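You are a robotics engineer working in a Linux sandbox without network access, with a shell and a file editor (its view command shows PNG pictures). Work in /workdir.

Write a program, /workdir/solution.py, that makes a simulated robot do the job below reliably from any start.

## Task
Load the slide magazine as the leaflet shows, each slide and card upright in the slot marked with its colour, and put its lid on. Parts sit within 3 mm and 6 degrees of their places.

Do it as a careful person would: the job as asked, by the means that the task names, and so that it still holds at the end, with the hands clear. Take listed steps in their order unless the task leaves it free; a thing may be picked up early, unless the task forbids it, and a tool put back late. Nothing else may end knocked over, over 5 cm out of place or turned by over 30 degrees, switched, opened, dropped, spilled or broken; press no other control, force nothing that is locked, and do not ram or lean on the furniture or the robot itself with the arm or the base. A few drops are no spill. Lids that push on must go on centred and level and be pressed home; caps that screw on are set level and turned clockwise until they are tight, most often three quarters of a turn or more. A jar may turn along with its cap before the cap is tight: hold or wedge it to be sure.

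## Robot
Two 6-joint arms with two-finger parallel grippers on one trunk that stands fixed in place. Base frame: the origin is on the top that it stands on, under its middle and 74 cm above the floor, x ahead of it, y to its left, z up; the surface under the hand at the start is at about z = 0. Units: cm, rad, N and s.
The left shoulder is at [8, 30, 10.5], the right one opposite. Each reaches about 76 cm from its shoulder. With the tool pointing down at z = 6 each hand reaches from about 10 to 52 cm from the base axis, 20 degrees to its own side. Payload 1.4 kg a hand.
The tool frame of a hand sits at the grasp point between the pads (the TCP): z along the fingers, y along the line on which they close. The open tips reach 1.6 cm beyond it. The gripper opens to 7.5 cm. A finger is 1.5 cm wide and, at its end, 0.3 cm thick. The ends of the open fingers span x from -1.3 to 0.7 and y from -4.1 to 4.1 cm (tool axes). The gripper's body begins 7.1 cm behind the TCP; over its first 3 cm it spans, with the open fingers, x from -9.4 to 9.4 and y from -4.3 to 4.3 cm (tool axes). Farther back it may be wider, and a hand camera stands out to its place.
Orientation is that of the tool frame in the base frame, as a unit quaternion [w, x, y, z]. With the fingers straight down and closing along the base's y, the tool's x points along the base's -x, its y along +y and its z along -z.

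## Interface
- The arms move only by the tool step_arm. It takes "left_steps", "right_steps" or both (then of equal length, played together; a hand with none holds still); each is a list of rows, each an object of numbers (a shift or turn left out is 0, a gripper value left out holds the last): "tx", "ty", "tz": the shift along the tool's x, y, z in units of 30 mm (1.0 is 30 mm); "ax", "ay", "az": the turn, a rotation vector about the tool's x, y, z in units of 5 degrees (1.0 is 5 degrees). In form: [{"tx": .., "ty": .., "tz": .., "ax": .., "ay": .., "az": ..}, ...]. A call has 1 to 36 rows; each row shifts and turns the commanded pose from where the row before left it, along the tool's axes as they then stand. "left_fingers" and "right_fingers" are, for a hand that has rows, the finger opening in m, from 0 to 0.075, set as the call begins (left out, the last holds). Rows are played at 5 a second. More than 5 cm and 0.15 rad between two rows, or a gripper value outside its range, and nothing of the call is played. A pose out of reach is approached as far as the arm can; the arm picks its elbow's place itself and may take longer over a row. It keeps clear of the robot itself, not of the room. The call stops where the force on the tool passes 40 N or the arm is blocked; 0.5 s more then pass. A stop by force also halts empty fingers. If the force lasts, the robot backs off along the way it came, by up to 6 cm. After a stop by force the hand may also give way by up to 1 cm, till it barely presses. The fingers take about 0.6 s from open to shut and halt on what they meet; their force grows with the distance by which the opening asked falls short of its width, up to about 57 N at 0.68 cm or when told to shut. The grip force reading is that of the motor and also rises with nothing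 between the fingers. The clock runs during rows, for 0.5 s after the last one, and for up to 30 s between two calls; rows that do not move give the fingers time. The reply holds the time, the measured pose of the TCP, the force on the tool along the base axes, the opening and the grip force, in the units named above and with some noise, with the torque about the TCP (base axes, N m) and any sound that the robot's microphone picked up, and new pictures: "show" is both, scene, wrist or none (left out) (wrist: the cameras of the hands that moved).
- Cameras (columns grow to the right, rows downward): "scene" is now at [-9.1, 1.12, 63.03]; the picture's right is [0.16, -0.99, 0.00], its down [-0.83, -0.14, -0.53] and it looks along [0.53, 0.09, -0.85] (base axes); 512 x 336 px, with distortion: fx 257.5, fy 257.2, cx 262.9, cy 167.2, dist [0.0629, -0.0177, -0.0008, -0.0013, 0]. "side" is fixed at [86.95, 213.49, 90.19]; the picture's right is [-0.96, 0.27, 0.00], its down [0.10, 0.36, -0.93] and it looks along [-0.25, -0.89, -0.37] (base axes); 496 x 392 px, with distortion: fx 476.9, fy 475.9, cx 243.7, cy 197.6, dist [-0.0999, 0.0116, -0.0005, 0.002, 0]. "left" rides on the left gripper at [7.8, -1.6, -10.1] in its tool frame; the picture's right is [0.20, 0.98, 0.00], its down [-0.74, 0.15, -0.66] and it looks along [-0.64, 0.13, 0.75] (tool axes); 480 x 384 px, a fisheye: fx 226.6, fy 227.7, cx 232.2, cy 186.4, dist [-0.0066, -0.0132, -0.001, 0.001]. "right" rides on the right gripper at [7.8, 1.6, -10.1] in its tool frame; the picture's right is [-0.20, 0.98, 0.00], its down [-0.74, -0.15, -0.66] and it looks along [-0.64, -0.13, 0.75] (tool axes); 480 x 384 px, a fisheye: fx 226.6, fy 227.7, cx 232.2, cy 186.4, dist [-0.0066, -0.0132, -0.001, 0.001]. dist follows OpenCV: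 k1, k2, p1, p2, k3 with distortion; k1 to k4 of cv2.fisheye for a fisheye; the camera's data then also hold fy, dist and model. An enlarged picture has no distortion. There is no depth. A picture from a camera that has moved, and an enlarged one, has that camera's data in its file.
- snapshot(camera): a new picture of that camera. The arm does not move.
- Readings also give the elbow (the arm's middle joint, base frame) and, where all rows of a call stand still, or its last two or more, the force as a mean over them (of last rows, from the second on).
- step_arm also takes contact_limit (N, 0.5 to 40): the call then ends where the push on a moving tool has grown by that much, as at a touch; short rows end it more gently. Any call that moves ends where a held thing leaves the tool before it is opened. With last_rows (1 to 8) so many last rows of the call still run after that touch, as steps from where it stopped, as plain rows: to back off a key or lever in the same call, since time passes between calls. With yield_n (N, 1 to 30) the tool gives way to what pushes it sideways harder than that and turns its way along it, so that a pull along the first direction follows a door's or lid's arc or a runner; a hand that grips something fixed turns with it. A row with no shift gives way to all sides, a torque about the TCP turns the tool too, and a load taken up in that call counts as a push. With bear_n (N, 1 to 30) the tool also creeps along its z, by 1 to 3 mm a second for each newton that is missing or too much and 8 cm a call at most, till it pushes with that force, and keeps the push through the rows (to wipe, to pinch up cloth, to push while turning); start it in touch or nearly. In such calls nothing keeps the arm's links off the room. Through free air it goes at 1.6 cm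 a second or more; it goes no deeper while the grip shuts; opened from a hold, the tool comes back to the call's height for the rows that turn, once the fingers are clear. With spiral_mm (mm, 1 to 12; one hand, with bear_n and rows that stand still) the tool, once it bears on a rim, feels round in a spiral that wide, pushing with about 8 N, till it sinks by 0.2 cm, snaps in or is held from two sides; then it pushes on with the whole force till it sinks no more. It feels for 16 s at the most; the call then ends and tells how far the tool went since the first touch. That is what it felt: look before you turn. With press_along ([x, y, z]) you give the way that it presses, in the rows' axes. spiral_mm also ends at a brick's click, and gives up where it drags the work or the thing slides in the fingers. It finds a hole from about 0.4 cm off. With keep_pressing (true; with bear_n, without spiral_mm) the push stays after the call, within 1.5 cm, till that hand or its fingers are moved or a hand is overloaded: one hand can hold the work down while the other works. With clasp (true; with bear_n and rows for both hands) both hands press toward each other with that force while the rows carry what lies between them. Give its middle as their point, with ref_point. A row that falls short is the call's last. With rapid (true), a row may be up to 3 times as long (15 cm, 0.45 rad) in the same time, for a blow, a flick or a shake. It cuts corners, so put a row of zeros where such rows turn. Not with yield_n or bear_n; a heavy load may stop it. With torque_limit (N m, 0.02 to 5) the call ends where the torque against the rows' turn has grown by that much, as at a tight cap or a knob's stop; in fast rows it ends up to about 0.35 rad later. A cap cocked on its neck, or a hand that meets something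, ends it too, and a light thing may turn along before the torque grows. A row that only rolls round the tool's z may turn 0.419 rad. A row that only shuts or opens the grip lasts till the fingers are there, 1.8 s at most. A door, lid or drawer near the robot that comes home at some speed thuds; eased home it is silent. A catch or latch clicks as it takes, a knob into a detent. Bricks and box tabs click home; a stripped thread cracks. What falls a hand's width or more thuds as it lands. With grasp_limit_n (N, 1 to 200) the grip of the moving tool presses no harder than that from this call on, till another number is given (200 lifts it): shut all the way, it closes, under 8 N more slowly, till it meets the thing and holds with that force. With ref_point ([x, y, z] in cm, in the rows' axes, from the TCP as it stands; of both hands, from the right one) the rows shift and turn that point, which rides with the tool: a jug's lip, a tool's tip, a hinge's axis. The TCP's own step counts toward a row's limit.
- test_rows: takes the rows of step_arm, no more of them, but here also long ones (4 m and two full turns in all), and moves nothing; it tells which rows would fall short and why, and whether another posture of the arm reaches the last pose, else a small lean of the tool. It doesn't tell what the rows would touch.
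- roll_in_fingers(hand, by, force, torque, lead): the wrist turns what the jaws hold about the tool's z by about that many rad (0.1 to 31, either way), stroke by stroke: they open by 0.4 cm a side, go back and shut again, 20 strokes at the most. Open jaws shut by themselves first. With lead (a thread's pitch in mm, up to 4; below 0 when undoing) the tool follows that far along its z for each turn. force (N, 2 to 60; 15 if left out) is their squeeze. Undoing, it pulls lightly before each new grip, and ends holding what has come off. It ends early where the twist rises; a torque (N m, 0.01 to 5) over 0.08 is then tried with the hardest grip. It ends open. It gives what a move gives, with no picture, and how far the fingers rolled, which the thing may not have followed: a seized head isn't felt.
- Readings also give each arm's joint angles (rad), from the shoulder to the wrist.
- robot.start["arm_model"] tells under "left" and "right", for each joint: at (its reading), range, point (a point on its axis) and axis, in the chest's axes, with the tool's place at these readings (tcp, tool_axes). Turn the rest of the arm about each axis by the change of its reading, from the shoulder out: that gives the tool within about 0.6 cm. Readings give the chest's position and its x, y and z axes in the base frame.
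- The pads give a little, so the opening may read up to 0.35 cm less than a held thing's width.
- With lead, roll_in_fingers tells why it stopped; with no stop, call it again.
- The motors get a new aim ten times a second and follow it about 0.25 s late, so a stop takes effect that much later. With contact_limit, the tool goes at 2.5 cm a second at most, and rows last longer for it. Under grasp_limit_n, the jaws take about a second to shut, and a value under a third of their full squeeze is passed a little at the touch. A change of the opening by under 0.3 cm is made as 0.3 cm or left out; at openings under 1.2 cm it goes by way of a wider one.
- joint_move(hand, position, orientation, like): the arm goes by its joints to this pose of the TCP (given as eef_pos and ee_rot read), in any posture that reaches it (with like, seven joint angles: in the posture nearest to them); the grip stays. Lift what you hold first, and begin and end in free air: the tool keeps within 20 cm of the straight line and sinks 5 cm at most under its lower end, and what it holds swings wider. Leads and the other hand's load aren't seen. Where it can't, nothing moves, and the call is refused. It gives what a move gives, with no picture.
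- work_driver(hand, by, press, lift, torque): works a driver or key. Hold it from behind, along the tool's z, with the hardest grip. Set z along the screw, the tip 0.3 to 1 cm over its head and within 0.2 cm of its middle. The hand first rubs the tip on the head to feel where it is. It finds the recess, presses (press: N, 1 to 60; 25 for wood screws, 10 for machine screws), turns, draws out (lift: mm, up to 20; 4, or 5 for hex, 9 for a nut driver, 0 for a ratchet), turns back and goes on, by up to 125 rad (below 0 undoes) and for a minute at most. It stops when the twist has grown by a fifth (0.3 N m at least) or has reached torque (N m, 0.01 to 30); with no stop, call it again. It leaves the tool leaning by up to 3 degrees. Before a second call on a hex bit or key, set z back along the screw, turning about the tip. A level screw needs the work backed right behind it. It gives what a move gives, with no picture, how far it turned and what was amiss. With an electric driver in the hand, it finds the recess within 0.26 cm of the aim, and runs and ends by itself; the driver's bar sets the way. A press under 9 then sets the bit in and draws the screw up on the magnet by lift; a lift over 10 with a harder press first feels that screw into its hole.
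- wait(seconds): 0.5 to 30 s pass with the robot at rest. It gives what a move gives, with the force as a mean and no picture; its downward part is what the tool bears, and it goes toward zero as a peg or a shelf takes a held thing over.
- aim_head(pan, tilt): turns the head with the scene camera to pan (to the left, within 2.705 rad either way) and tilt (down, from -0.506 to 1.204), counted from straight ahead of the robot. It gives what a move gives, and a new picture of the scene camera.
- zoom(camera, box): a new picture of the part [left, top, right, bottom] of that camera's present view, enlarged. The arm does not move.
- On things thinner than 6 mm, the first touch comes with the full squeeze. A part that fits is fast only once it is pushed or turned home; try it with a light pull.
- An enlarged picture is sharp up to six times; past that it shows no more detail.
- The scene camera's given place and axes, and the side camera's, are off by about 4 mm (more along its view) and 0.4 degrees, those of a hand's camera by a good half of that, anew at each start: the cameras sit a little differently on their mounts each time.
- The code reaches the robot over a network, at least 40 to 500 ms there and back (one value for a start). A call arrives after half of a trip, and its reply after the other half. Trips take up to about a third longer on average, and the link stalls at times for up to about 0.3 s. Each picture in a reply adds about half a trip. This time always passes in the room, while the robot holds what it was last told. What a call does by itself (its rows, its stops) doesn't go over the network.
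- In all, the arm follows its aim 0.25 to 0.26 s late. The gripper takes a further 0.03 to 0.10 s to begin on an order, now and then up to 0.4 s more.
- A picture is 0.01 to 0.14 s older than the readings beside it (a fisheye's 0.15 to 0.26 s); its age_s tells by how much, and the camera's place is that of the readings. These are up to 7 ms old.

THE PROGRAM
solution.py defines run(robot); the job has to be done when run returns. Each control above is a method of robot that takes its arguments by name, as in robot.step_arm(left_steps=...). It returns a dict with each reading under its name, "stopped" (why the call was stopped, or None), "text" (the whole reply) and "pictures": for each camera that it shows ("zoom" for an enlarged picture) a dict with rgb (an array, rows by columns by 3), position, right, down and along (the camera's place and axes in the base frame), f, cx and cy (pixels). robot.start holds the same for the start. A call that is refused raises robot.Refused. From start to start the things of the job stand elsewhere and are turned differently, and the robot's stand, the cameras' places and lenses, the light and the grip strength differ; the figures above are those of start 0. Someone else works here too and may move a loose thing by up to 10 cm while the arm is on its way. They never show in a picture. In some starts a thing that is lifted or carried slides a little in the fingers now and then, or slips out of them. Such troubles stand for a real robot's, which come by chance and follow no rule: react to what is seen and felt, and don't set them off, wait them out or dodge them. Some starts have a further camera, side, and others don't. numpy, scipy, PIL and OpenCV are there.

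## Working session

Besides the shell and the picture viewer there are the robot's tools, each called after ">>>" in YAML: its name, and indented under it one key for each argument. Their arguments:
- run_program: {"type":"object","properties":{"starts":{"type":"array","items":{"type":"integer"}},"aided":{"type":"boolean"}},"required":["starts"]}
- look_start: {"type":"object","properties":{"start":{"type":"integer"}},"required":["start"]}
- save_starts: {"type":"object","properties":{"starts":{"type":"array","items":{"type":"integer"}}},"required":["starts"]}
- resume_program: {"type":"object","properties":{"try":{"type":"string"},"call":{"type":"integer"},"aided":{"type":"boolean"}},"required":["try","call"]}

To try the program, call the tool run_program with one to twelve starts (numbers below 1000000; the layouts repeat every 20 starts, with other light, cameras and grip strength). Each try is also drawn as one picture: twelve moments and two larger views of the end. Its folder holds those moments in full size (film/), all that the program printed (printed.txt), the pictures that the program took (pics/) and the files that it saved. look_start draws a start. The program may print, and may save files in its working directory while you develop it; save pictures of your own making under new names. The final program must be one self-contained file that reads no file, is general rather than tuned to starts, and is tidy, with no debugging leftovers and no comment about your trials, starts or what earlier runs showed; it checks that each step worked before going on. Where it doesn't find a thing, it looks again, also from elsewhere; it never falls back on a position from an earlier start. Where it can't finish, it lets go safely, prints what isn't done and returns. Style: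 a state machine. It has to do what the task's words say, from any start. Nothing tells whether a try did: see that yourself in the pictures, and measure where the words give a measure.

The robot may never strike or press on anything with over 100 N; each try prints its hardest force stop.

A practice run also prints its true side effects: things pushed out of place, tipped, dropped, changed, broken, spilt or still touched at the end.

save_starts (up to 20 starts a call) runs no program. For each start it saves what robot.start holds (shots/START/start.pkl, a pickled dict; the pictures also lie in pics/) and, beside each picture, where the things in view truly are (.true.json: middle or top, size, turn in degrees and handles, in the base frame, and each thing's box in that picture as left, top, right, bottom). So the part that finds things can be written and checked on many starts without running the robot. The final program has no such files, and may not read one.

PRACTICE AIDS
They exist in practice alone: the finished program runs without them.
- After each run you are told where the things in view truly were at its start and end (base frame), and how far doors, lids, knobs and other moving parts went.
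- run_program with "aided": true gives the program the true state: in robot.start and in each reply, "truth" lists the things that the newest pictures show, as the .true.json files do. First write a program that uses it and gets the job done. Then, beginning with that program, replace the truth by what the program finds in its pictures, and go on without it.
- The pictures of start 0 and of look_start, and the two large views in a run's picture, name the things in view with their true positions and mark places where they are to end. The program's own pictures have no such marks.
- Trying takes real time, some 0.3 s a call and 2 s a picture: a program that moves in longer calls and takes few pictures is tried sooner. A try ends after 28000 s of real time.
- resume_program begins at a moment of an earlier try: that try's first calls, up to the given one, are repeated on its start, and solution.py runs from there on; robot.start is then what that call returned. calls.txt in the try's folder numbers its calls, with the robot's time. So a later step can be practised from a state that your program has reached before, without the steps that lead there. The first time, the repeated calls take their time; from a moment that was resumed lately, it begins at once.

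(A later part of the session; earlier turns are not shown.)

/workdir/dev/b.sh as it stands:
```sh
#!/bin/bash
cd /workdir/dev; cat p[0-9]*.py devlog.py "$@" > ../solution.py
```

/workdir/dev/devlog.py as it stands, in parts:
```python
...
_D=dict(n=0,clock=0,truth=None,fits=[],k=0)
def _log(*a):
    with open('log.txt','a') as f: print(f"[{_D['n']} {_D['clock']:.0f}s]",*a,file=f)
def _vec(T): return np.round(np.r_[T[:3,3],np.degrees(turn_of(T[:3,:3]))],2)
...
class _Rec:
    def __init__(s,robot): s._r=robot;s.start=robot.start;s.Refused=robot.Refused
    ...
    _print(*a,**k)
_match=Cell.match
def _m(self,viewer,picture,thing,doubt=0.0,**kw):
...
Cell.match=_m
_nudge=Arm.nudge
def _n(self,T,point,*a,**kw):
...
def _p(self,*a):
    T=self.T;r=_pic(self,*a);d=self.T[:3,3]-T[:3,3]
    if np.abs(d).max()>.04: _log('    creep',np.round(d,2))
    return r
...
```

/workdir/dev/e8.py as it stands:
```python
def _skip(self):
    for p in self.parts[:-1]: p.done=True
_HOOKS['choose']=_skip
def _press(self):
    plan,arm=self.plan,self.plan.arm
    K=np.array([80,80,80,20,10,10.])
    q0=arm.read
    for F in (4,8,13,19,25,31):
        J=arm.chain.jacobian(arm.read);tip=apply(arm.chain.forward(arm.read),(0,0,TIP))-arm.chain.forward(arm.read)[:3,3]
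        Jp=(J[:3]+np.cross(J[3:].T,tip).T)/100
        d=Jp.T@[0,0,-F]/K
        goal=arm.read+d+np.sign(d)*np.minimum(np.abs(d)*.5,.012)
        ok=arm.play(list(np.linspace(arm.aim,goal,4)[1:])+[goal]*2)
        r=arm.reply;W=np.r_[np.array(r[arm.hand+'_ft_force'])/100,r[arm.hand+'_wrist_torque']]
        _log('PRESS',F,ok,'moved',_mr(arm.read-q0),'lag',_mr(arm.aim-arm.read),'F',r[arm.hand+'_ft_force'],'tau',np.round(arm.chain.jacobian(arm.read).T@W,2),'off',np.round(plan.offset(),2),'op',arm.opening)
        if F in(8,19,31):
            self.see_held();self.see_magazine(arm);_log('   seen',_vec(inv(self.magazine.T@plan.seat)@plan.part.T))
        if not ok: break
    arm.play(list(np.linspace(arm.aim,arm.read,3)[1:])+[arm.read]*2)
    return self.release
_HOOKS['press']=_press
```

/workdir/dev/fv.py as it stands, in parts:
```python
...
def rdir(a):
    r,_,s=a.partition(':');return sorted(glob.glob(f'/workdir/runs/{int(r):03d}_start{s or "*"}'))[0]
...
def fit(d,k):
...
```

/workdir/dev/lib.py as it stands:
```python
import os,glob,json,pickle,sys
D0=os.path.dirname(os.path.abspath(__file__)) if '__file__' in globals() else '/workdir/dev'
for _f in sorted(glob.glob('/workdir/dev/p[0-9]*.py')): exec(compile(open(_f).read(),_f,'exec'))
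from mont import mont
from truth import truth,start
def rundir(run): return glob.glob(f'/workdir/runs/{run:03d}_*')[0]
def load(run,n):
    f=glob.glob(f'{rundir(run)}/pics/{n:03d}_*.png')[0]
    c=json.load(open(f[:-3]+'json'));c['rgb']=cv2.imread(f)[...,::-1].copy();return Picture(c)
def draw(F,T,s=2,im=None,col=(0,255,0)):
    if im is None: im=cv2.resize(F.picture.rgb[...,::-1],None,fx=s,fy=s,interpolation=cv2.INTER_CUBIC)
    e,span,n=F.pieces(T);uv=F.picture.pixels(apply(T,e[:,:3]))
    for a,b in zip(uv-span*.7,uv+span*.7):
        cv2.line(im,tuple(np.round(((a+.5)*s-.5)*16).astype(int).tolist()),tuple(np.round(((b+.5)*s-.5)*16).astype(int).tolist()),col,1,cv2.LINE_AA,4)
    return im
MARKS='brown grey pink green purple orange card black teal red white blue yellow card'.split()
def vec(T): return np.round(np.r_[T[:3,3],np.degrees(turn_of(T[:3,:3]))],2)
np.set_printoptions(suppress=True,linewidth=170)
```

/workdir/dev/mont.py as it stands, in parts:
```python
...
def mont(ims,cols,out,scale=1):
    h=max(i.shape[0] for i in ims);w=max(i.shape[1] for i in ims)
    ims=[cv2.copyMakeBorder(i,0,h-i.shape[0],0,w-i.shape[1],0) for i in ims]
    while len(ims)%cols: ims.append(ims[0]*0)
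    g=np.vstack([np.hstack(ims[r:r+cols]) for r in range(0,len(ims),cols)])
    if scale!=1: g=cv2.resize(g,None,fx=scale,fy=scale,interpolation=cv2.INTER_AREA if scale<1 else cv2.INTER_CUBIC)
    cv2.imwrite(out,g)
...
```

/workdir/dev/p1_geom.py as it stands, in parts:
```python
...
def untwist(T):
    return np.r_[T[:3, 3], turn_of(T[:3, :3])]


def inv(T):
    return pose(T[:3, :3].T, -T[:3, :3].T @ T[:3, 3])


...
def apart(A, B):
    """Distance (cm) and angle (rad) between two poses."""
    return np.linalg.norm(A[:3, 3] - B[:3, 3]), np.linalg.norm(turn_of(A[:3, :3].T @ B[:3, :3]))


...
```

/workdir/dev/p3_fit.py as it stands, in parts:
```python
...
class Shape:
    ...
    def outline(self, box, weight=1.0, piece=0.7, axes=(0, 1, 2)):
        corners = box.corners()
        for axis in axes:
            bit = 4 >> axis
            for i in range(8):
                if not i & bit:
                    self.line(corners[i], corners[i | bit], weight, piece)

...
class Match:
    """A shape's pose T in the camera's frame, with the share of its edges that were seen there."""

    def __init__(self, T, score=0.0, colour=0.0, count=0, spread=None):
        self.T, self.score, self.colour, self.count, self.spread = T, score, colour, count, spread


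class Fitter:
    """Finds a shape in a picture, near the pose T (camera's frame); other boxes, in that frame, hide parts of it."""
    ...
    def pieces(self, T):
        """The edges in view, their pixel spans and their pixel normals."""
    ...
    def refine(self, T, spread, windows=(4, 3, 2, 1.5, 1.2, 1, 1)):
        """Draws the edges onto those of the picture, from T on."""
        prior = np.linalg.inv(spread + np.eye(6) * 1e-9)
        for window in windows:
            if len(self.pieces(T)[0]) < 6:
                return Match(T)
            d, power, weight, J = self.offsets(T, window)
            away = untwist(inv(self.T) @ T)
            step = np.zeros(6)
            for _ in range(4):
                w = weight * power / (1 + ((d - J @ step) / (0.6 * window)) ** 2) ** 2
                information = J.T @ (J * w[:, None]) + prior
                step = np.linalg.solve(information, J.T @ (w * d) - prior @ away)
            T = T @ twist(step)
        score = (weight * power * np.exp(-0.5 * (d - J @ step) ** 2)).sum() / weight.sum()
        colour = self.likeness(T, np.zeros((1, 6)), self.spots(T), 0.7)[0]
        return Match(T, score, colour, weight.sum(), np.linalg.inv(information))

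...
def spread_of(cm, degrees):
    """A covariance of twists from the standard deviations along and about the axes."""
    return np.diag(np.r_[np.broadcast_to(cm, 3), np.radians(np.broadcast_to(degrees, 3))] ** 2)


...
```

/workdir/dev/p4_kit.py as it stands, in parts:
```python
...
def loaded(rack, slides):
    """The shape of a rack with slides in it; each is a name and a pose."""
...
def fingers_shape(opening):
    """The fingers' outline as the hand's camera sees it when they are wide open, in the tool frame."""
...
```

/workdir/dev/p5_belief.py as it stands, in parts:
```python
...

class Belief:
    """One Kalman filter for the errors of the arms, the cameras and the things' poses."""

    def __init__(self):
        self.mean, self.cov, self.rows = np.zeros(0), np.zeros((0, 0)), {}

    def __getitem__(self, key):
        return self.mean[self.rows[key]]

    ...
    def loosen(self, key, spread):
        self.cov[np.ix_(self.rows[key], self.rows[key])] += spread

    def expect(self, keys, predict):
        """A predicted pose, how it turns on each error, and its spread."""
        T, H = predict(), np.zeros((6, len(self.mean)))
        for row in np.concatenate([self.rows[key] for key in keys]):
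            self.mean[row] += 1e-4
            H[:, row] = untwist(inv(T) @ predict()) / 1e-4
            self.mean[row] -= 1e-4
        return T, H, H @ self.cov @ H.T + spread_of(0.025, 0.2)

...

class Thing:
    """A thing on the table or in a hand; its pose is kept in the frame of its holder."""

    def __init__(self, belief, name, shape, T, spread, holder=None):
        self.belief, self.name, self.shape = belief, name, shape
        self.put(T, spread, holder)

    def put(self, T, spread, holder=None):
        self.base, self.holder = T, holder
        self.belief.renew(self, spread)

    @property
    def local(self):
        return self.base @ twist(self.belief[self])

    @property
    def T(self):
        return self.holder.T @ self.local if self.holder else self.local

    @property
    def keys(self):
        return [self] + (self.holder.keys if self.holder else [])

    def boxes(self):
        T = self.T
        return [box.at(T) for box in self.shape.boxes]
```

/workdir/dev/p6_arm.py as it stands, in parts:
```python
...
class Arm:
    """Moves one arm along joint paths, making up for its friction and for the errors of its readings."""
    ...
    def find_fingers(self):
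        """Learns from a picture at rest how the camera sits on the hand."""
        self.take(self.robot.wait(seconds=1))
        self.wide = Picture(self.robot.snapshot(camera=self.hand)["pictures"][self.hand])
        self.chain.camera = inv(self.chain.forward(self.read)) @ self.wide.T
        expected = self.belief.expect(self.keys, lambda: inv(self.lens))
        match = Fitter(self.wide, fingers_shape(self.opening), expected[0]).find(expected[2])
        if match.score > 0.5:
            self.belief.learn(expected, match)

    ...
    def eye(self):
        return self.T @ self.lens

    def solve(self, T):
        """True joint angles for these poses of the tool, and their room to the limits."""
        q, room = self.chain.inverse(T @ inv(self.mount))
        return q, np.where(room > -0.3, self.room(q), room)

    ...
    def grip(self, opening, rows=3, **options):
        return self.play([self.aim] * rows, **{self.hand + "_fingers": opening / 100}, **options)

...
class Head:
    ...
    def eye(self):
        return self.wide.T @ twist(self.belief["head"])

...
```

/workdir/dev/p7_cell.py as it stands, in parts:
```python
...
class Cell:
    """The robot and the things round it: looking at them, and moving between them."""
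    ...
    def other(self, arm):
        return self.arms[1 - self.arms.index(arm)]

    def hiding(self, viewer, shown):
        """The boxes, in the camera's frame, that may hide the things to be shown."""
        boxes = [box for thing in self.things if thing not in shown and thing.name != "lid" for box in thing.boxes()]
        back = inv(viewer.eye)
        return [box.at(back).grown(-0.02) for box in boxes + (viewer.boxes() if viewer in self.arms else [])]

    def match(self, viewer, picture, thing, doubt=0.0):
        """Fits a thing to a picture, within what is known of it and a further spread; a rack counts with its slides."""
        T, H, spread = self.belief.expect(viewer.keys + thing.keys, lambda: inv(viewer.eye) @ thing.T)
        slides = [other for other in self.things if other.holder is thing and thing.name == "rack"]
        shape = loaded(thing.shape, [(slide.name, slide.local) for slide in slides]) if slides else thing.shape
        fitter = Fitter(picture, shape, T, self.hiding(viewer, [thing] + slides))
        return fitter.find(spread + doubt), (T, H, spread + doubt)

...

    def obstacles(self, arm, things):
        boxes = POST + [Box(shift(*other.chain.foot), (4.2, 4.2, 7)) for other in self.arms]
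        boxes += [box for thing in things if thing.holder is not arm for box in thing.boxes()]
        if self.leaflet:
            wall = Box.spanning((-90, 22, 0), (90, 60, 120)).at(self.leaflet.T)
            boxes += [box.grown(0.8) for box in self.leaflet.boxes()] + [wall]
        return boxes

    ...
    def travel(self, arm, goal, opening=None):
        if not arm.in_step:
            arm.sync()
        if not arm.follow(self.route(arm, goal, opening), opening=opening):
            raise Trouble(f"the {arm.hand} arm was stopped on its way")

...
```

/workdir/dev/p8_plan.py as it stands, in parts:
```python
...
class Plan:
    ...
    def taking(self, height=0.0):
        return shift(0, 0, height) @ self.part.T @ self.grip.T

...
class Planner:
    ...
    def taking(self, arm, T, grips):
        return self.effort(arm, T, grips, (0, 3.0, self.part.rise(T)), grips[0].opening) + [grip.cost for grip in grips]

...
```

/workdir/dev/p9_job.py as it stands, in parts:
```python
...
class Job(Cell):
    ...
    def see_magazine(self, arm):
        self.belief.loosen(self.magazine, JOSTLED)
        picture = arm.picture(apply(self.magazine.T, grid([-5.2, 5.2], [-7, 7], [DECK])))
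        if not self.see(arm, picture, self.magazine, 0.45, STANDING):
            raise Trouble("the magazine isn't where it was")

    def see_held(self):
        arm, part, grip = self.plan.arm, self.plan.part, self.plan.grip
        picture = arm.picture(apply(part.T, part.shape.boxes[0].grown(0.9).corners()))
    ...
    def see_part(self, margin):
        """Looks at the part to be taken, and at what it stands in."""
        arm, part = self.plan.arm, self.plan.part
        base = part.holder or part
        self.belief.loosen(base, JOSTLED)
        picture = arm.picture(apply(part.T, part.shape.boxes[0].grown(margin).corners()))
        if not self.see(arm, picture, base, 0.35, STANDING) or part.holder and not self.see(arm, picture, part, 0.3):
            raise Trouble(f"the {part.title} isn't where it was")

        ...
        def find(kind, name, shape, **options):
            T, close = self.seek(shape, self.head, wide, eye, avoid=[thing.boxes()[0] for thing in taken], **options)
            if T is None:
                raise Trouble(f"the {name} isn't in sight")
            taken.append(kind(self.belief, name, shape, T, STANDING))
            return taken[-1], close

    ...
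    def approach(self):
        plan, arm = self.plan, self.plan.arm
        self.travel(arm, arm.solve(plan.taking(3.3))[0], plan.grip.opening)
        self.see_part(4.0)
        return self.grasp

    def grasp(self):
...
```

```bash
cd /workdir; for s in 8 4 13; do cut -c1-200 runs/017_start$s/log.txt | grep -v route; done; cd dev; python3 fv.py 17:8 3 1.0 1 3 4 5 6 7 8 9 10
```

```text
[0 0s] SURVEY 
[16 24s] CHOOSE 
[16 24s] TUNE left lid op=7.49
[18 34s]     creep [-0.   0.  -0.1]
[18 34s]   #1   magazine s=0.75 c=0.97 n=170 d=[ 1.48 -0.48 -0.16 -0.92 -3.05 -0.65] sd=[2.07 2.09 1.41] 0.9s
[20 37s]     creep [ 0.09 -0.01  0.01]
[20 37s]   #2   magazine s=0.79 c=0.97 n=193 d=[-0.26  0.3   0.19  0.24  0.17  0.31] sd=[0.2  0.12 0.12] 0.6s
[20 37s] CHOOSE left lid op=4.02
[20 37s] APPROACH left lid op=4.02 grip=[  0.     0.85   7.58 107.28 107.28 -33.83] cost=0.54 q=[ 0.94  0.68  1.19  0.68  1.45 -0.16]
[22 42s]     creep [-0.    0.04 -0.07]
[22 42s]   #3   lid      s=0.78 c=0.97 n=109 d=[-4.81 -4.67 -0.24  0.07  0.16 -0.07] sd=[1.6  1.29 0.25] 0.3s
[22 42s] GRASP left lid op=4.02
[24 46s]     creep [ 0.01  0.03 -0.09]
[24 46s]   #4   lid      s=0.15 c=-0.20 n=103 d=[-0.13 -0.    0.02 -0.04 -0.03  0.06] sd=[0.15 0.14 0.12] 0.3s
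[24 46s]   #5 W lid      s=0.70 c=0.98 n=100 d=[-1.36 -1.43 -0.01 -0.59  0.31  0.19] sd=[1.21 1.21 0.12] 0.3s
[25 49s]     nudge [ 0.65  1.79  0.49  0.03 -0.2  -0.35] -> [ 0.04 -0.03  0.36 -0.4  -0.34  0.11] [  29   72 -123   42   20   31] lag [  9 -10  18 -16  16  12] [  7  26 -27  18   8   8] [-4.3, 7.4, -2
[28 54s]     creep [-0.01  0.04 -0.06]
[28 54s]   #6   lid      s=0.67 c=0.98 n=93 d=[-0.    0.01  0.   -0.22  0.26  0.03] sd=[0.06 0.15 0.1 ] 0.3s
[28 54s]   #7 W lid      s=0.67 c=0.98 n=93 d=[-0.    0.01  0.   -0.23  0.27  0.03] sd=[0.06 1.04 0.41] 0.3s
[28 54s] CARRY left lid op=1.09 off=[-33.5  -21.73  -0.24   0.48   0.17 -18.63]
[30 61s]     creep [-0.    0.   -0.11]
[30 61s]   #8   lid      s=0.67 c=0.95 n=93 d=[ 0.01  0.01  0.01 -0.02  0.02 -0.05] sd=[0.04 0.04 0.04] 0.3s
[30 61s]   #9 W lid      s=0.68 c=0.95 n=93 d=[ 0.01  0.02  0.02 -0.03  0.03 -0.09] sd=[0.04 1.03 0.4 ] 0.3s
[31 61s]   #10   magazine s=0.57 c=0.79 n=221 d=[ 0.12 -0.25 -0.14 -0.22 -0.13 -0.04] sd=[0.17 0.16 0.09] 0.6s
[31 61s]   #11 W magazine s=0.57 c=0.79 n=221 d=[ 0.12 -0.26 -0.13 -0.21 -0.12 -0.04] sd=[1.21 1.21 0.09] 0.7s
[31 61s] ALIGN left lid op=1.09 off=[-0.36  0.23  5.42  0.9   0.42 -0.62]
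[33 66s]     creep [-0.    0.05 -0.07]
[33 66s]   #12   lid      s=0.70 c=0.91 n=93 d=[ 0.01  0.    0.01 -0.04  0.02 -0.01] sd=[0.03 0.03 0.03] 0.3s
[34 66s]   #13   magazine s=0.44 c=0.67 n=211 d=[ 0.04 -0.04  0.01  0.08  0.04  0.02] sd=[0.12 0.12 0.06] 0.6s
[34 66s]   #14 W magazine s=0.44 c=0.67 n=211 d=[ 0.04 -0.04  0.01  0.08  0.06  0.03] sd=[1.21 1.21 0.06] 0.8s
[34 66s] PRINT Trouble: the magazine isn't where it was
[34 66s] END cpu 20.866174624
[0 0s] SURVEY 
[16 30s] CHOOSE 
[16 30s] TUNE right lid op=7.5
[18 38s]     creep [0.02 0.05 0.06]
[18 38s]   #1   magazine s=0.75 c=0.96 n=199 d=[ 1.54 -0.37  0.42 -0.41 -4.    3.77] sd=[2.23 1.74 1.06] 0.9s
[18 38s]   #2 W magazine s=0.75 c=0.96 n=199 d=[ 1.54 -0.37  0.42 -0.4  -4.    3.77] sd=[2.53 2.12 1.06] 0.8s
[20 41s]     creep [0.06 0.04 0.04]
[20 41s]   #3   magazine s=0.79 c=0.98 n=187 d=[ 0.24 -0.16 -0.15 -0.42 -0.07 -0.01] sd=[0.2  0.19 0.08] 0.6s
[20 41s] CHOOSE right lid op=4.01
[20 41s] APPROACH right lid op=4.01 grip=[  0.     1.07   7.5  100.84 100.84 -41.77] cost=0.69 q=[-0.11  0.65  1.31  0.41  1.39 -0.18]
[22 46s]     creep [ 0.07 -0.02  0.01]
[22 46s]   #4   lid      s=0.81 c=0.97 n=109 d=[ 0.31  0.67 -0.26 -0.06  0.03  0.9 ] sd=[1.74 1.33 0.62] 0.3s
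[22 46s] GRASP right lid op=4.01
[24 49s]     creep [ 0.04 -0.04  0.05]
[24 49s]   #5   lid      s=0.56 c=0.87 n=102 d=[-0.03 -0.06  0.09  0.08  0.28  0.11] sd=[0.13 0.11 0.09] 0.3s
[24 49s]   #6 W lid      s=0.68 c=0.79 n=101 d=[-0.08  0.07  0.18 -0.06  0.55  0.01] sd=[1.21 1.21 0.09] 0.3s
[25 51s]     nudge [ 0.23 -0.01 -0.21  0.21  0.03 -0.21] -> [ 0.18  0.04 -0.17  0.08  0.01  0.01] [ 1 -3  3  0 -1 -4] lag [ -6  10  14 -10 -12  -9] [ -4 -20   3  24  -5 -10] [3.3, 0.6, -0.1]
[26 52s]     nudge [ 0.18  0.04 -0.17  0.08  0.01  0.01] -> [ 0.16  0.02 -0.14 -0.12 -0.01  0.22] [ 0 -1  1  1  0 -5] lag [ -4 -20   3  24  -5 -10] [ -3 -24   2  34  -5 -13] [5.0, -0.7, 0.6]
[27 54s]     nudge [ 0.16  0.02 -0.14 -0.12 -0.01  0.22] -> [-0.12  0.   -0.15 -0.42  0.48  0.57] [ 0 -4  2 12  0 -9] lag [ -3 -24   2  34  -5 -13] [ -3 -25   0  30  -5  -9] [2.3, 0.0, -0.4]
[30 59s]     creep [ 0.06 -0.03  0.05]
[30 59s]   #7   lid      s=0.65 c=0.92 n=92 d=[ 0.01  0.04  0.13  0.02  0.03 -0.47] sd=[0.06 0.15 0.1 ] 0.3s
[30 59s]   #8 W lid      s=0.66 c=0.92 n=91 d=[ 0.01  0.04  0.13 -0.01  0.01 -0.45] sd=[0.06 1.04 0.42] 0.3s
[30 59s] CARRY right lid op=1.14 off=[-30.15 -11.83   5.18   1.22  -0.47 -44.87]
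[32 63s]     creep [0.09 0.08 0.06]
[32 63s]   #9   lid      s=0.68 c=0.89 n=91 d=[ 0.02 -0.04  0.03 -0.02 -0.05 -0.08] sd=[0.04 0.04 0.04] 0.3s
[32 63s]   #10 W lid      s=0.69 c=0.90 n=91 d=[ 0.02 -0.05  0.04 -0.11 -0.07 -0.04] sd=[0.04 1.03 0.4 ] 0.3s
[33 63s]   #11   magazine s=0.55 c=0.76 n=198 d=[ 0.07 -0.   -0.02 -0.01 -0.1   0.01] sd=[0.16 0.14 0.08] 0.6s
[33 63s]   #12 W magazine s=0.55 c=0.76 n=198 d=[ 0.07 -0.   -0.02 -0.01 -0.07  0.02] sd=[1.21 1.21 0.08] 0.8s
[33 63s] ALIGN right lid op=1.14 off=[-0.06  0.25  5.75  0.45  0.21 -0.19]
[35 68s]     creep [0.03 0.04 0.04]
[35 68s]   #13   lid      s=0.68 c=0.89 n=91 d=[ 0.02 -0.02  0.02  0.    0.02  0.06] sd=[0.03 0.03 0.03] 0.3s
[35 68s]   #14 W lid      s=0.69 c=0.89 n=91 d=[ 0.02 -0.02  0.02 -0.04 -0.    0.07] sd=[0.03 1.03 0.4 ] 0.3s
[36 68s]     creep [-0.    0.01 -0.05]
[36 68s]   #15   magazine s=0.38 c=0.67 n=203 d=[-0.12 -0.01 -0.05 -0.12 -0.02  0.23] sd=[0.12 0.11 0.06] 0.6s
[36 68s]   #16 W magazine s=0.38 c=0.67 n=203 d=[-0.12 -0.01 -0.05 -0.11 -0.02  0.24] sd=[1.21 1.2  0.06] 0.7s
[36 68s] PRINT Trouble: the magazine isn't where it was
[36 68s] END cpu 22.506881975
[0 0s] SURVEY 
[16 19s] CHOOSE 
[16 19s] TUNE right lid op=7.5
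[18 35s]     creep [0.05 0.04 0.01]
[18 35s]   #1   magazine s=0.74 c=0.94 n=191 d=[-0.08 -2.77  1.67 -3.34  2.94 -1.13] sd=[1.8  2.22 1.01] 0.8s
[18 35s]   #2 W magazine s=0.74 c=0.94 n=191 d=[-0.08 -2.77  1.67 -3.33  2.95 -1.14] sd=[2.17 2.53 1.01] 0.8s
[20 38s]     creep [0.03 0.04 0.  ]
[20 38s]   #3   magazine s=0.75 c=0.96 n=234 d=[-0.32 -0.12  0.14 -0.28  0.31 -0.5 ] sd=[0.19 0.14 0.11] 0.7s
[20 38s]   #4 W magazine s=0.75 c=0.96 n=234 d=[-0.32 -0.12  0.14 -0.24  0.31 -0.51] sd=[1.21 1.21 0.11] 0.8s
[20 38s] CHOOSE right lid op=4.0
[20 38s] APPROACH right lid op=4.0 grip=[  -0.     -0.6     7.61 -113.44  113.44   25.15] cost=0.39 q=[-0.28  0.46  1.47  0.8   1.41 -0.36]
[22 45s]     creep [ 0.04 -0.03 -0.02]
[22 45s]   #5   lid      s=0.63 c=0.98 n=112 d=[ 0.05 -1.4  -0.51 -0.4   0.12  0.01] sd=[1.52 1.31 0.31] 0.3s
[22 45s]   #6 W lid      s=0.63 c=0.98 n=112 d=[ 0.05 -1.4  -0.51 -0.37  0.11  0.03] sd=[1.94 1.78 0.31] 0.3s
[22 45s] GRASP right lid op=4.0
[24 48s]     creep [ 0.06 -0.   -0.03]
[24 48s]   #7   lid      s=0.49 c=0.98 n=102 d=[-0.11 -0.11 -0.09 -0.06 -0.06 -0.01] sd=[0.12 0.12 0.09] 0.3s
[24 48s]   #8 W lid      s=0.49 c=0.98 n=102 d=[-0.12 -0.12 -0.09 -0.04 -0.06  0.01] sd=[1.21 1.21 0.09] 0.3s
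[25 50s]     nudge [ 0.23 -0.11 -0.2   0.3   0.29  0.1 ] -> [ 0.16 -0.04 -0.08  0.35  0.33 -0.01] [ 1 -4  0  4  0  3] lag [ -4   3  21 -18  -7  -7] [ -4 -18   7  19  -6  11] [3.0, -0.7, 0.3]
[26 51s]     nudge [ 0.16 -0.04 -0.08  0.35  0.33 -0.01] -> [ 0.06  0.   -0.06  0.37  0.52  0.12] [ 0 -1  0  5  0 -2] lag [ -4 -18   7  19  -6  11] [ -3 -22   7  22  -5 -10] [4.4, -0.2, 1.0]
[29 56s]     creep [ 0.08 -0.02 -0.  ]
[29 56s]   #9   lid      s=0.47 c=0.90 n=89 d=[ 0.07 -0.08  0.17  0.09 -0.24  0.33] sd=[0.06 0.15 0.1 ] 0.3s
[29 56s]   #10 W lid      s=0.48 c=0.90 n=89 d=[ 0.07 -0.08  0.21  0.54 -0.21  0.32] sd=[0.06 1.03 0.41] 0.3s
[29 56s] CARRY right lid op=1.16 off=[ 36.67 -34.39   5.69  -0.09   0.76 -81.04]
[31 64s]     creep [ 0.04  0.05 -0.01]
[31 64s]   #11   lid      s=0.17 c=0.42 n=90 d=[-0.01 -0.    0.   -0.05 -0.02 -0.03] sd=[0.04 0.04 0.04] 0.3s
[31 64s]   #12 W lid      s=0.60 c=0.84 n=95 d=[-0.02 -0.45 -0.45 -2.52 -0.18 -0.14] sd=[0.04 1.02 0.4 ] 0.3s
[32 64s]   #13   magazine s=0.46 c=0.71 n=235 d=[ 0.18  0.04 -0.02  0.03 -0.07  0.01] sd=[0.14 0.15 0.07] 0.6s
[32 64s]   #14 W magazine s=0.47 c=0.71 n=235 d=[ 0.18  0.03 -0.01 -0.02 -0.03 -0.01] sd=[1.21 1.21 0.08] 0.8s
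[32 64s] ALIGN right lid op=1.13 off=[ 0.2  -0.62  4.94 -3.37  0.38 -0.4 ]
[34 69s]     creep [ 0.04  0.02 -0.03]
[34 69s]   #15   lid      s=0.60 c=0.84 n=95 d=[ 0.    0.01  0.    0.01 -0.21 -0.17] sd=[0.04  nan 0.04] 0.3s
[34 69s]   #16 W lid      s=0.61 c=0.84 n=95 d=[-0.    0.    0.01 -0.04 -0.17 -0.12] sd=[0.04 1.02 0.4 ] 0.3s
[35 69s]   #17   magazine s=0.35 c=0.47 n=208 d=[-0.02  0.16 -0.07  0.13  0.02 -0.04] sd=[0.12 0.13 0.07] 0.6s
[35 69s]   #18 W magazine s=0.35 c=0.47 n=208 d=[-0.02  0.16 -0.06  0.09  0.04 -0.05] sd=[1.21 1.21 0.07] 0.7s
[35 69s] PRINT Trouble: the magazine isn't where it was
[35 69s] END cpu 24.261533004
```

View /workdir/v/a.png

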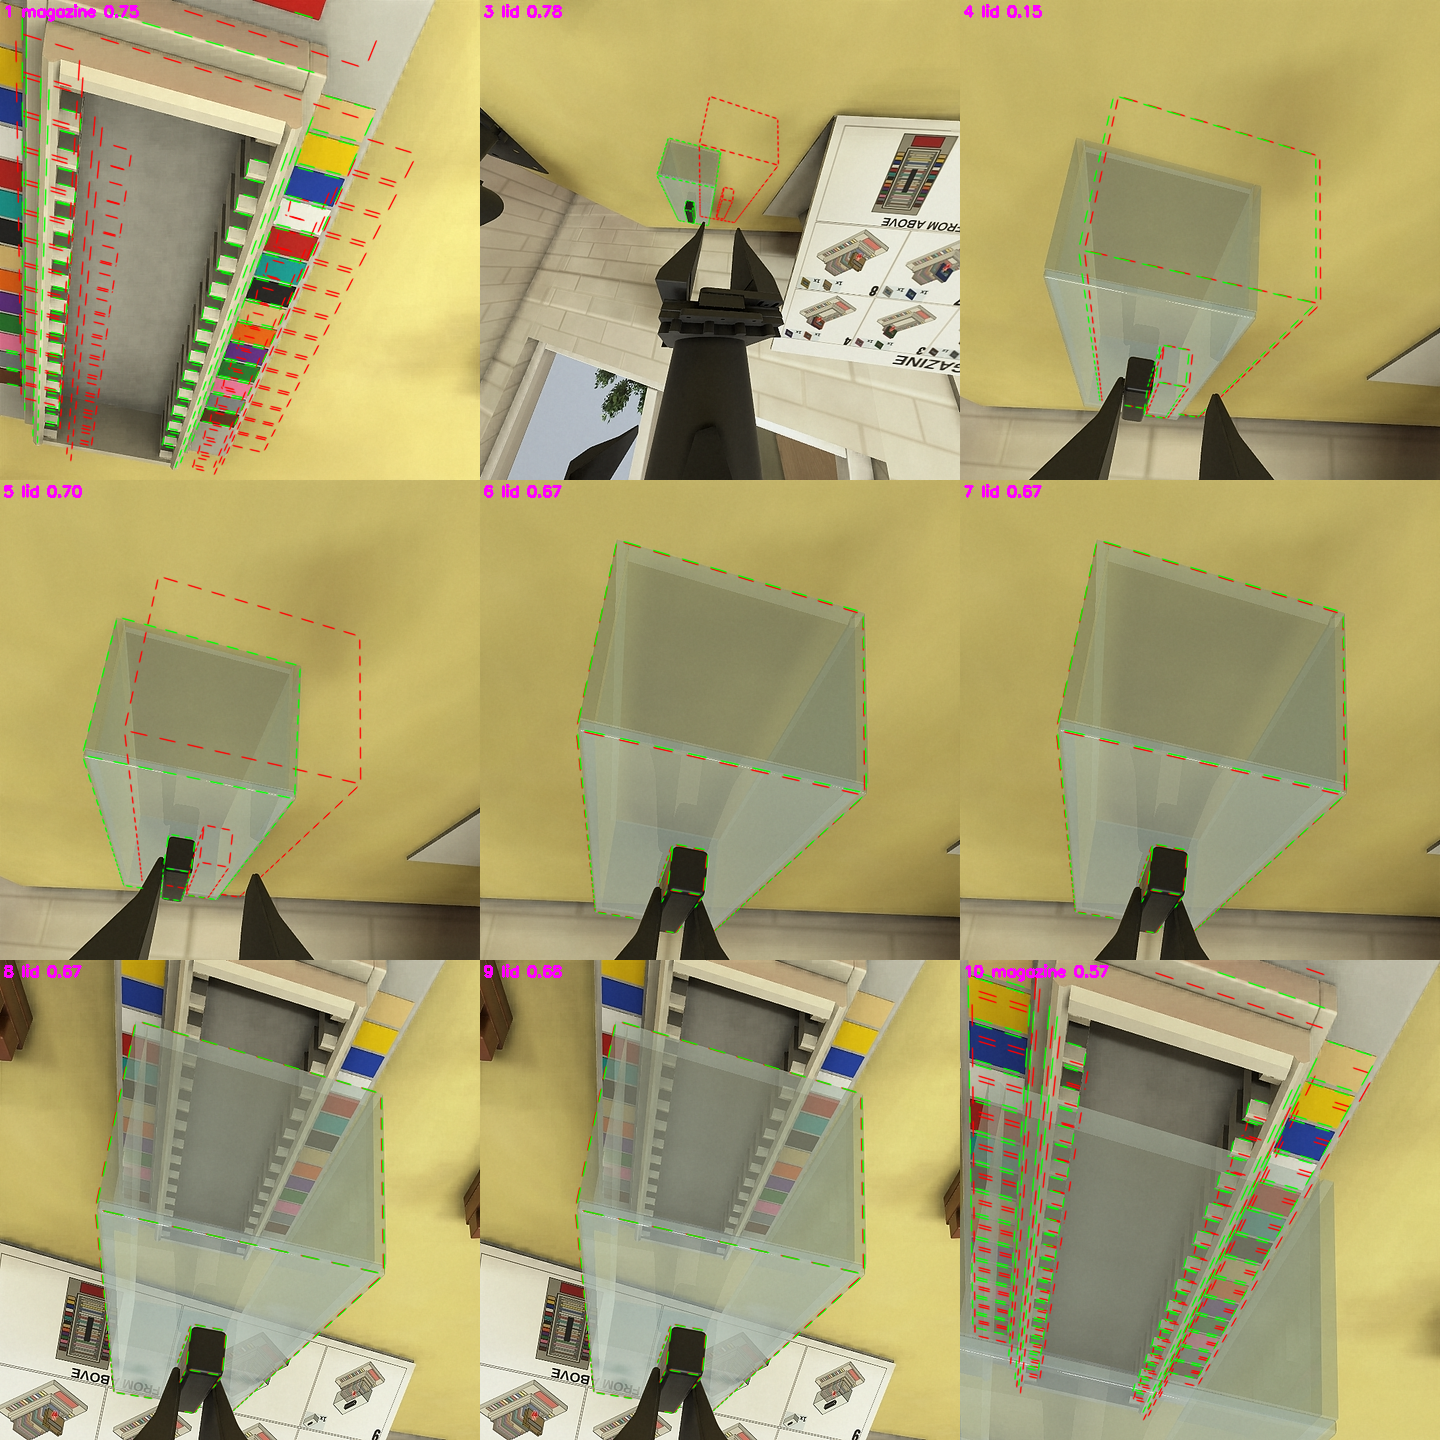

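```bash
cd /workdir/dev; python3 - <<'EOF'
from fv import *
ims=[]
for r,ks in (('17:8',(12,13)),('17:4',(13,15)),('17:13',(15,17))):
    for k in ks:
        z=fit(rdir(r),k);im=z['pic'].rgb[...,::-1].copy()
        if z['name']=='lid': draw(z['F'],z['fit'],1,im)
        ims.append(im)
mont(ims[::2]+ims[1::2],3,'/workdir/v/a.png')
EOF
```

```text
(no output)
```

View /workdir/v/a.png

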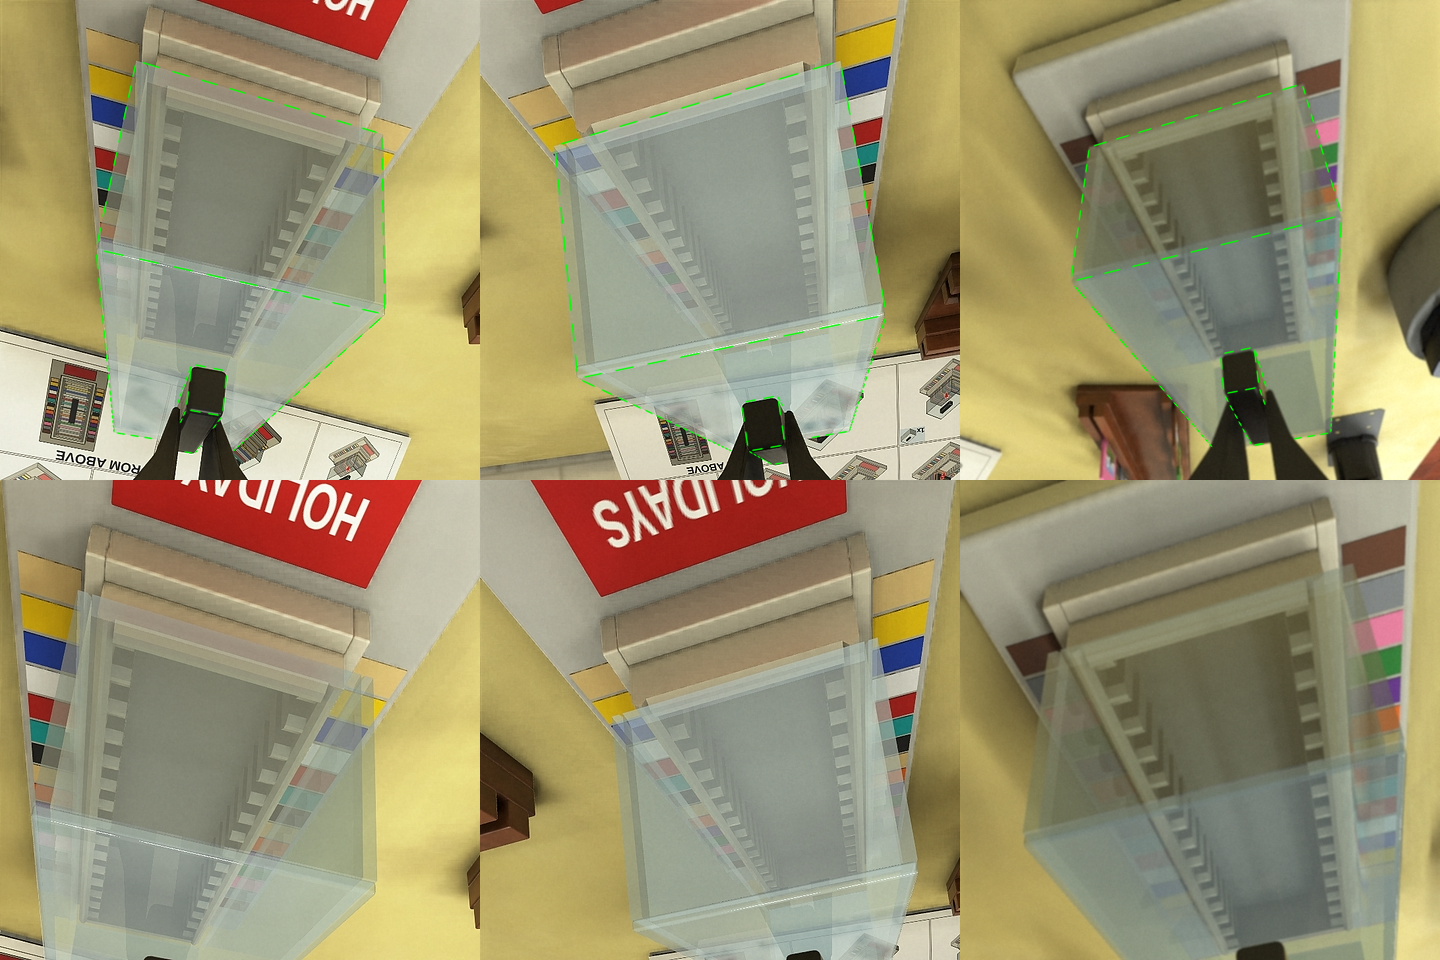

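```bash
cd /workdir/dev; python3 - <<'EOF'
def sub(p,*pairs):
    s=open(p).read()
    for a,b in pairs:
        assert s.count(a)==1,(p,a,s.count(a));s=s.replace(a,b)
    open(p,'w').write(s)
open('ed.py','w').write('''def sub(p,*pairs):
    s=open(p).read()
    for a,b in pairs:
        assert s.count(a)==1,(p,a,s.count(a));s=s.replace(a,b)
    open(p,'w').write(s)
def cut(p,a,b,new):
    s=open(p).read();i=s.index(a);j=s.index(b,i) if b else len(s);open(p,'w').write(s[:i]+new+s[j:])
''')
from ed import cut
sub('p3_fit.py',('''    def __init__(self, T, score=0.0, colour=0.0, count=0, spread=None):
        self.T, self.score, self.colour, self.count, self.spread = T, score, colour, count, spread
''','''    def __init__(self, T, score=0.0, colour=0.0, information=None, pull=None):
        self.T, self.score, self.colour, self.information, self.pull = T, score, colour, information, pull
'''),('''                information = J.T @ (J * w[:, None]) + prior
                step = np.linalg.solve(information, J.T @ (w * d) - prior @ away)''','''                information = J.T @ (J * w[:, None])
                step = np.linalg.solve(information + prior, J.T @ (w * d) - prior @ away)'''),
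("return Match(T, score, colour, weight.sum(), np.linalg.inv(information))","return Match(T, score, colour, information, J.T @ (w * (d - J @ step)))"))
cut('p5_belief.py',"        return T, H, H @ self.cov","\n\nclass Thing",'''        return T, H, H @ self.cov @ H.T + FIT_NOISE

    def learn(self, keys, predict, match):
        soften, before = np.linalg.inv(np.eye(6) + match.information @ FIT_NOISE), self.mean
        information, pull = soften @ match.information, soften @ match.pull
        for _ in range(3):
            T, H, _ = self.expect(keys, predict)
            away = untwist(inv(match.T) @ T) + H @ (before - self.mean)
            gain = self.cov @ H.T @ np.linalg.inv(np.eye(6) + information @ H @ self.cov @ H.T)
            self.mean = before + gain @ (pull - information @ away)
        self.cov -= gain @ information @ H @ self.cov
        self.cov = (self.cov + self.cov.T) / 2
''')
sub('p5_belief.py',("class Belief:","FIT_NOISE = spread_of(0.025, 0.2)\n\n\nclass Belief:"))
sub('p6_arm.py',('''        expected = self.belief.expect(self.keys, lambda: inv(self.lens))
        match = Fitter(self.wide, fingers_shape(self.opening), expected[0]).find(expected[2])
        if match.score > 0.5:
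            self.belief.learn(expected, match)''','''        sight = self.keys, lambda: inv(self.lens)
        T, _, spread = self.belief.expect(*sight)
        match = Fitter(self.wide, fingers_shape(self.opening), T).find(spread)
        if match.score > 0.5:
            self.belief.learn(*sight, match)'''))
cut('p7_cell.py',"    def match(self","    def obstacles",'''    def outline(self, thing):
        """The shape to look for, and the things in it; a rack counts with its slides."""
        slides = [other for other in self.things if other.holder is thing and thing.name == "rack"]
        return loaded(thing.shape, [(s.name, s.local) for s in slides]) if slides else thing.shape, [thing] + slides

    def see(self, viewer, picture, thing, least, doubt=None):
        """Learns from a picture where a thing is, which may have moved within doubt; tells whether it was there."""
        sight = viewer.keys + thing.keys, lambda: inv(viewer.eye) @ thing.T
        (T, _, spread), (shape, shown) = self.belief.expect(*sight), self.outline(thing)
        fitter = Fitter(picture, shape, T, self.hiding(viewer, shown))
        match = fitter.find(spread)
        away = untwist(inv(T) @ match.T)
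        unlikely = away @ np.linalg.solve(spread, away) > 30
        if doubt is not None and (unlikely or match.score < least + 0.3):
            moved = fitter.find(spread + doubt)
            if moved.score > max(least, match.score + (-0.05 if unlikely else 0.08)):
                self.belief.loosen(thing, 9 * doubt)
                match = moved
        if match.score > least:
            self.belief.learn(*sight, match)
        return match.score > least

''')
sub('p7_cell.py',(' and thing.name != "lid" for box',' for box'))
cut('devlog.py',"_match=Cell.match","_nudge=Arm.nudge",'''_see=Cell.see;_find=Fitter.find
def _s(self,viewer,picture,thing,*a,**kw):
    _D['ctx']=(self,viewer,thing)
    try: return _see(self,viewer,picture,thing,*a,**kw)
    finally: _D['ctx']=None
Cell.see=_s
def _f(F,S,*a,**kw):
    t=time.process_time();m=_find(F,S,*a,**kw)
    if not _D.get('ctx'): return m
    self,viewer,thing=_D['ctx'];_D['k']+=1;w='W' if getattr(F,'used',0) else ' ';F.used=1;d=untwist(inv(F.T)@m.T)
    _log(f"  #{_D['k']} {w} {thing.name:8s} s={m.score:.2f} c={m.colour:.2f} n={F.pieces(m.T)[0][:,12].sum():.0f} d={_vec(inv(F.T)@m.T)} sd={np.round(np.sqrt(np.diag(S))[:3],2)} x2={d@np.linalg.solve(S,d):.0f}")
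    _os.makedirs('fits',exist_ok=True);kids=self.outline(thing)[1][1:]
    np.savez(f"fits/{_D['k']:04d}",n=_D['n'],name=thing.name,T=F.T,S=S,fit=m.T,score=m.score,eye=viewer.eye,held=thing.holder is viewer,
        kids=[o.name for o in kids],kidT=[o.local for o in kids],hide=np.array([np.r_[b.T.ravel(),b.half] for b in F.hiding]))
    return m
Fitter.find=_f
''')
sub('devlog.py',("if np.abs(d).max()>.04","if np.abs(d).max()>.12"))
sub('p9_job.py',('''        self.travel(arm, arm.solve(plan.taking(3.3))[0], plan.grip.opening)
        self.see_part(4.0)
        return self.grasp
''','''        self.travel(arm, arm.solve(plan.taking(3.3))[0], plan.grip.opening)
        return self.grasp if self.see_part(4.0) < 1.5 else self.choose
'''),('''        """Looks at the part to be taken, and at what it stands in."""
        arm, part = self.plan.arm, self.plan.part
        base = part.holder or part
''','''        """Looks at the part to be taken, and at what it stands in; tells how far from its known place it was."""
        arm, part = self.plan.arm, self.plan.part
        base, before = part.holder or part, inv(arm.T) @ part.T
'''),('''isn't where it was")

    # ---- states''','''isn't where it was")
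        return apart(before, inv(arm.T) @ part.T)[0]

    # ---- states'''))
EOF
./b.sh e8.py; python3 mock.py 8 2>&1 | tail -3; tail -2 /tmp/mock/log.txt | cut -c1-200
```

```text
[56 0s]     route 0.0s len 1.34/1.34 floor [-15.3  11.1] -15.3 things -7.5
[57 0s] END cpu 12.636975337
```

>>> run_program:
  starts: [8,4,13]
  aided: true

```text
start 8: the program ran to its end; ended at 82 s after 51 calls; force stops 0; side effects: pw magazine lid is still touched; picture: runs/018_start8/film.png
truly, at the start (base frame, cm): slide magazine middle [41.4, 16.8, 1.9], turned -136.0 degrees; index card middle [12.2, -6.4, 3.8], turned -126.0 degrees; yellow slide middle [21.7, 6.5, 3.3], turned -126.0 degrees; blue slide middle [17.0, 0.1, 3.3], turned -126.0 degrees; white slide middle [24.7, -0.6, 4.5], turned -126.0 degrees; red slide middle [62.1, 46.2, 4.5], turned -116.0 degrees; teal slide middle [29.4, 5.8, 4.5], turned -126.0 degrees; black slide middle [26.5, 13.0, 3.3], turned -126.0 degrees; index card middle [54.4, 45.4, 3.8], turned -116.0 degrees; orange slide middle [57.9, 52.6, 3.3], turned -116.0 degrees; purple slide middle [19.9, -7.1, 4.5], turned -126.0 degrees; green slide middle [51.0, 38.2, 3.3], turned -116.0 degrees; pink slide middle [55.2, 31.7, 4.5], turned -116.0 degrees; grey slide middle [58.6, 39.0, 4.5], turned -116.0 degrees; brown slide middle [47.5, 31.0, 3.3], turned -116.0 degrees; magazine lid middle [36.8, -15.4, 3.6], turned -155.0 degrees
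truly, at the end (base frame, cm): slide magazine middle [41.4, 16.8, 1.9], turned -136.0 degrees; index card middle [12.2, -6.4, 3.8], turned -126.0 degrees; yellow slide middle [21.7, 6.5, 3.3], turned -126.0 degrees; blue slide middle [17.0, 0.1, 3.3], turned -126.0 degrees; white slide middle [24.7, -0.6, 4.5], turned -126.0 degrees; red slide middle [62.1, 46.2, 4.5], turned -116.0 degrees; teal slide middle [29.4, 5.8, 4.5], turned -126.0 degrees; black slide middle [26.5, 13.0, 3.3], turned -126.0 degrees; index card middle [54.4, 45.4, 3.8], turned -116.0 degrees; orange slide middle [57.9, 52.6, 3.3], turned -116.0 degrees; purple slide middle [19.9, -7.1, 4.5], turned -126.0 degrees; green slide middle [51.0, 38.2, 3.3], turned -116.0 degrees; pink slide middle [55.2, 31.7, 4.5], turned -116.0 degrees; grey slide middle [58.6, 39.0, 4.5], turned -116.0 degrees; brown slide middle [47.5, 31.0, 3.3], turned -116.0 degrees; magazine lid middle [41.9, 16.3, 6.2], turned -136.0 degrees
Trouble: the magazine isn't where it was

start 4: the program ran to its end; ended at 92 s after 53 calls; force stops 0; side effects: pw magazine lid is still touched; picture: runs/018_start4/film.png
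truly, at the start (base frame, cm): slide magazine middle [30.3, -26.6, 1.9], turned -37.0 degrees; index card middle [55.5, -55.8, 3.8], turned -35.0 degrees; yellow slide middle [42.4, -46.5, 3.3], turned -35.0 degrees; blue slide middle [49.0, -51.2, 3.3], turned -35.0 degrees; white slide middle [49.5, -43.5, 4.5], turned -35.0 degrees; red slide middle [13.8, 7.4, 4.5], turned -38.0 degrees; teal slide middle [43.0, -38.8, 4.5], turned -35.0 degrees; black slide middle [35.9, -41.9, 3.3], turned -35.0 degrees; index card middle [12.9, -0.3, 3.8], turned -38.0 degrees; orange slide middle [6.6, 4.6, 3.3], turned -38.0 degrees; purple slide middle [56.0, -48.1, 4.5], turned -35.0 degrees; green slide middle [19.3, -5.2, 3.3], turned -38.0 degrees; pink slide middle [26.5, -2.4, 4.5], turned -38.0 degrees; grey slide middle [20.1, 2.5, 4.5], turned -38.0 degrees; brown slide middle [25.6, -10.1, 3.3], turned -38.0 degrees; magazine lid middle [62.9, -34.3, 3.6], turned 98.0 degrees
truly, at the end (base frame, cm): slide magazine middle [30.3, -26.6, 1.9], turned -37.0 degrees; index card middle [55.5, -55.8, 3.8], turned -35.0 degrees; yellow slide middle [42.4, -46.5, 3.3], turned -35.0 degrees; blue slide middle [49.0, -51.2, 3.3], turned -35.0 degrees; white slide middle [49.5, -43.5, 4.5], turned -35.0 degrees; red slide middle [13.8, 7.4, 4.5], turned -38.0 degrees; teal slide middle [43.0, -38.8, 4.5], turned -35.0 degrees; black slide middle [35.9, -41.9, 3.3], turned -35.0 degrees; index card middle [12.9, -0.3, 3.8], turned -38.0 degrees; orange slide middle [6.6, 4.6, 3.3], turned -38.0 degrees; purple slide middle [56.0, -48.1, 4.5], turned -35.0 degrees; green slide middle [19.3, -5.2, 3.3], turned -38.0 degrees; pink slide middle [26.5, -2.4, 4.5], turned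 -38.0 degrees; grey slide middle [20.1, 2.5, 4.5], turned -38.0 degrees; brown slide middle [25.6, -10.1, 3.3], turned -38.0 degrees; magazine lid middle [30.8, -26.0, 6.2], turned 143.0 degrees
Trouble: the magazine isn't where it was

start 13: the program ran to its end; ended at 97 s after 60 calls; force stops 0; side effects: none; picture: runs/018_start13/film.png
truly, at the start (base frame, cm): slide magazine middle [13.7, -5.4, 1.9], turned 178.0 degrees; index card middle [25.8, -40.4, 3.8], turned -89.0 degrees; yellow slide middle [25.4, -24.4, 3.3], turned -89.0 degrees; blue slide middle [25.6, -32.4, 3.3], turned -89.0 degrees; white slide middle [32.1, -28.3, 4.5], turned -89.0 degrees; red slide middle [37.0, 25.8, 4.5], turned -111.0 degrees; teal slide middle [31.9, -20.3, 4.5], turned -89.0 degrees; black slide middle [25.2, -16.4, 3.3], turned -89.0 degrees; index card middle [29.4, 24.5, 3.8], turned -111.0 degrees; orange slide middle [32.3, 31.9, 3.3], turned -111.0 degrees; purple slide middle [32.3, -36.3, 4.5], turned -89.0 degrees; green slide middle [26.5, 17.0, 3.3], turned -111.0 degrees; pink slide middle [31.2, 10.9, 4.5], turned -111.0 degrees; grey slide middle [34.1, 18.3, 4.5], turned -111.0 degrees; brown slide middle [23.6, 9.5, 3.3], turned -111.0 degrees; magazine lid middle [49.8, -41.4, 3.6], turned -84.0 degrees
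truly, at the end (base frame, cm): slide magazine middle [13.7, -5.4, 1.9], turned 178.0 degrees; index card middle [25.8, -40.4, 3.8], turned -89.0 degrees; yellow slide middle [25.4, -24.4, 3.3], turned -89.0 degrees; blue slide middle [25.6, -32.4, 3.3], turned -89.0 degrees; white slide middle [32.1, -28.3, 4.5], turned -89.0 degrees; red slide middle [37.0, 25.8, 4.5], turned -111.0 degrees; teal slide middle [31.9, -20.3, 4.5], turned -89.0 degrees; black slide middle [25.2, -16.4, 3.3], turned -89.0 degrees; index card middle [29.4, 24.5, 3.8], turned -111.0 degrees; orange slide middle [32.3, 31.9, 3.3], turned -111.0 degrees; purple slide middle [32.3, -36.3, 4.5], turned -89.0 degrees; green slide middle [26.5, 17.0, 3.3], turned -111.0 degrees; pink slide middle [31.2, 10.9, 4.5], turned -111.0 degrees; grey slide middle [34.1, 18.3, 4.5], turned -111.0 degrees; brown slide middle [23.6, 9.5, 3.3], turned -111.0 degrees; magazine lid middle [13.6, -6.2, 6.2], turned -2.0 degrees
Trouble: the magazine isn't where it was
```

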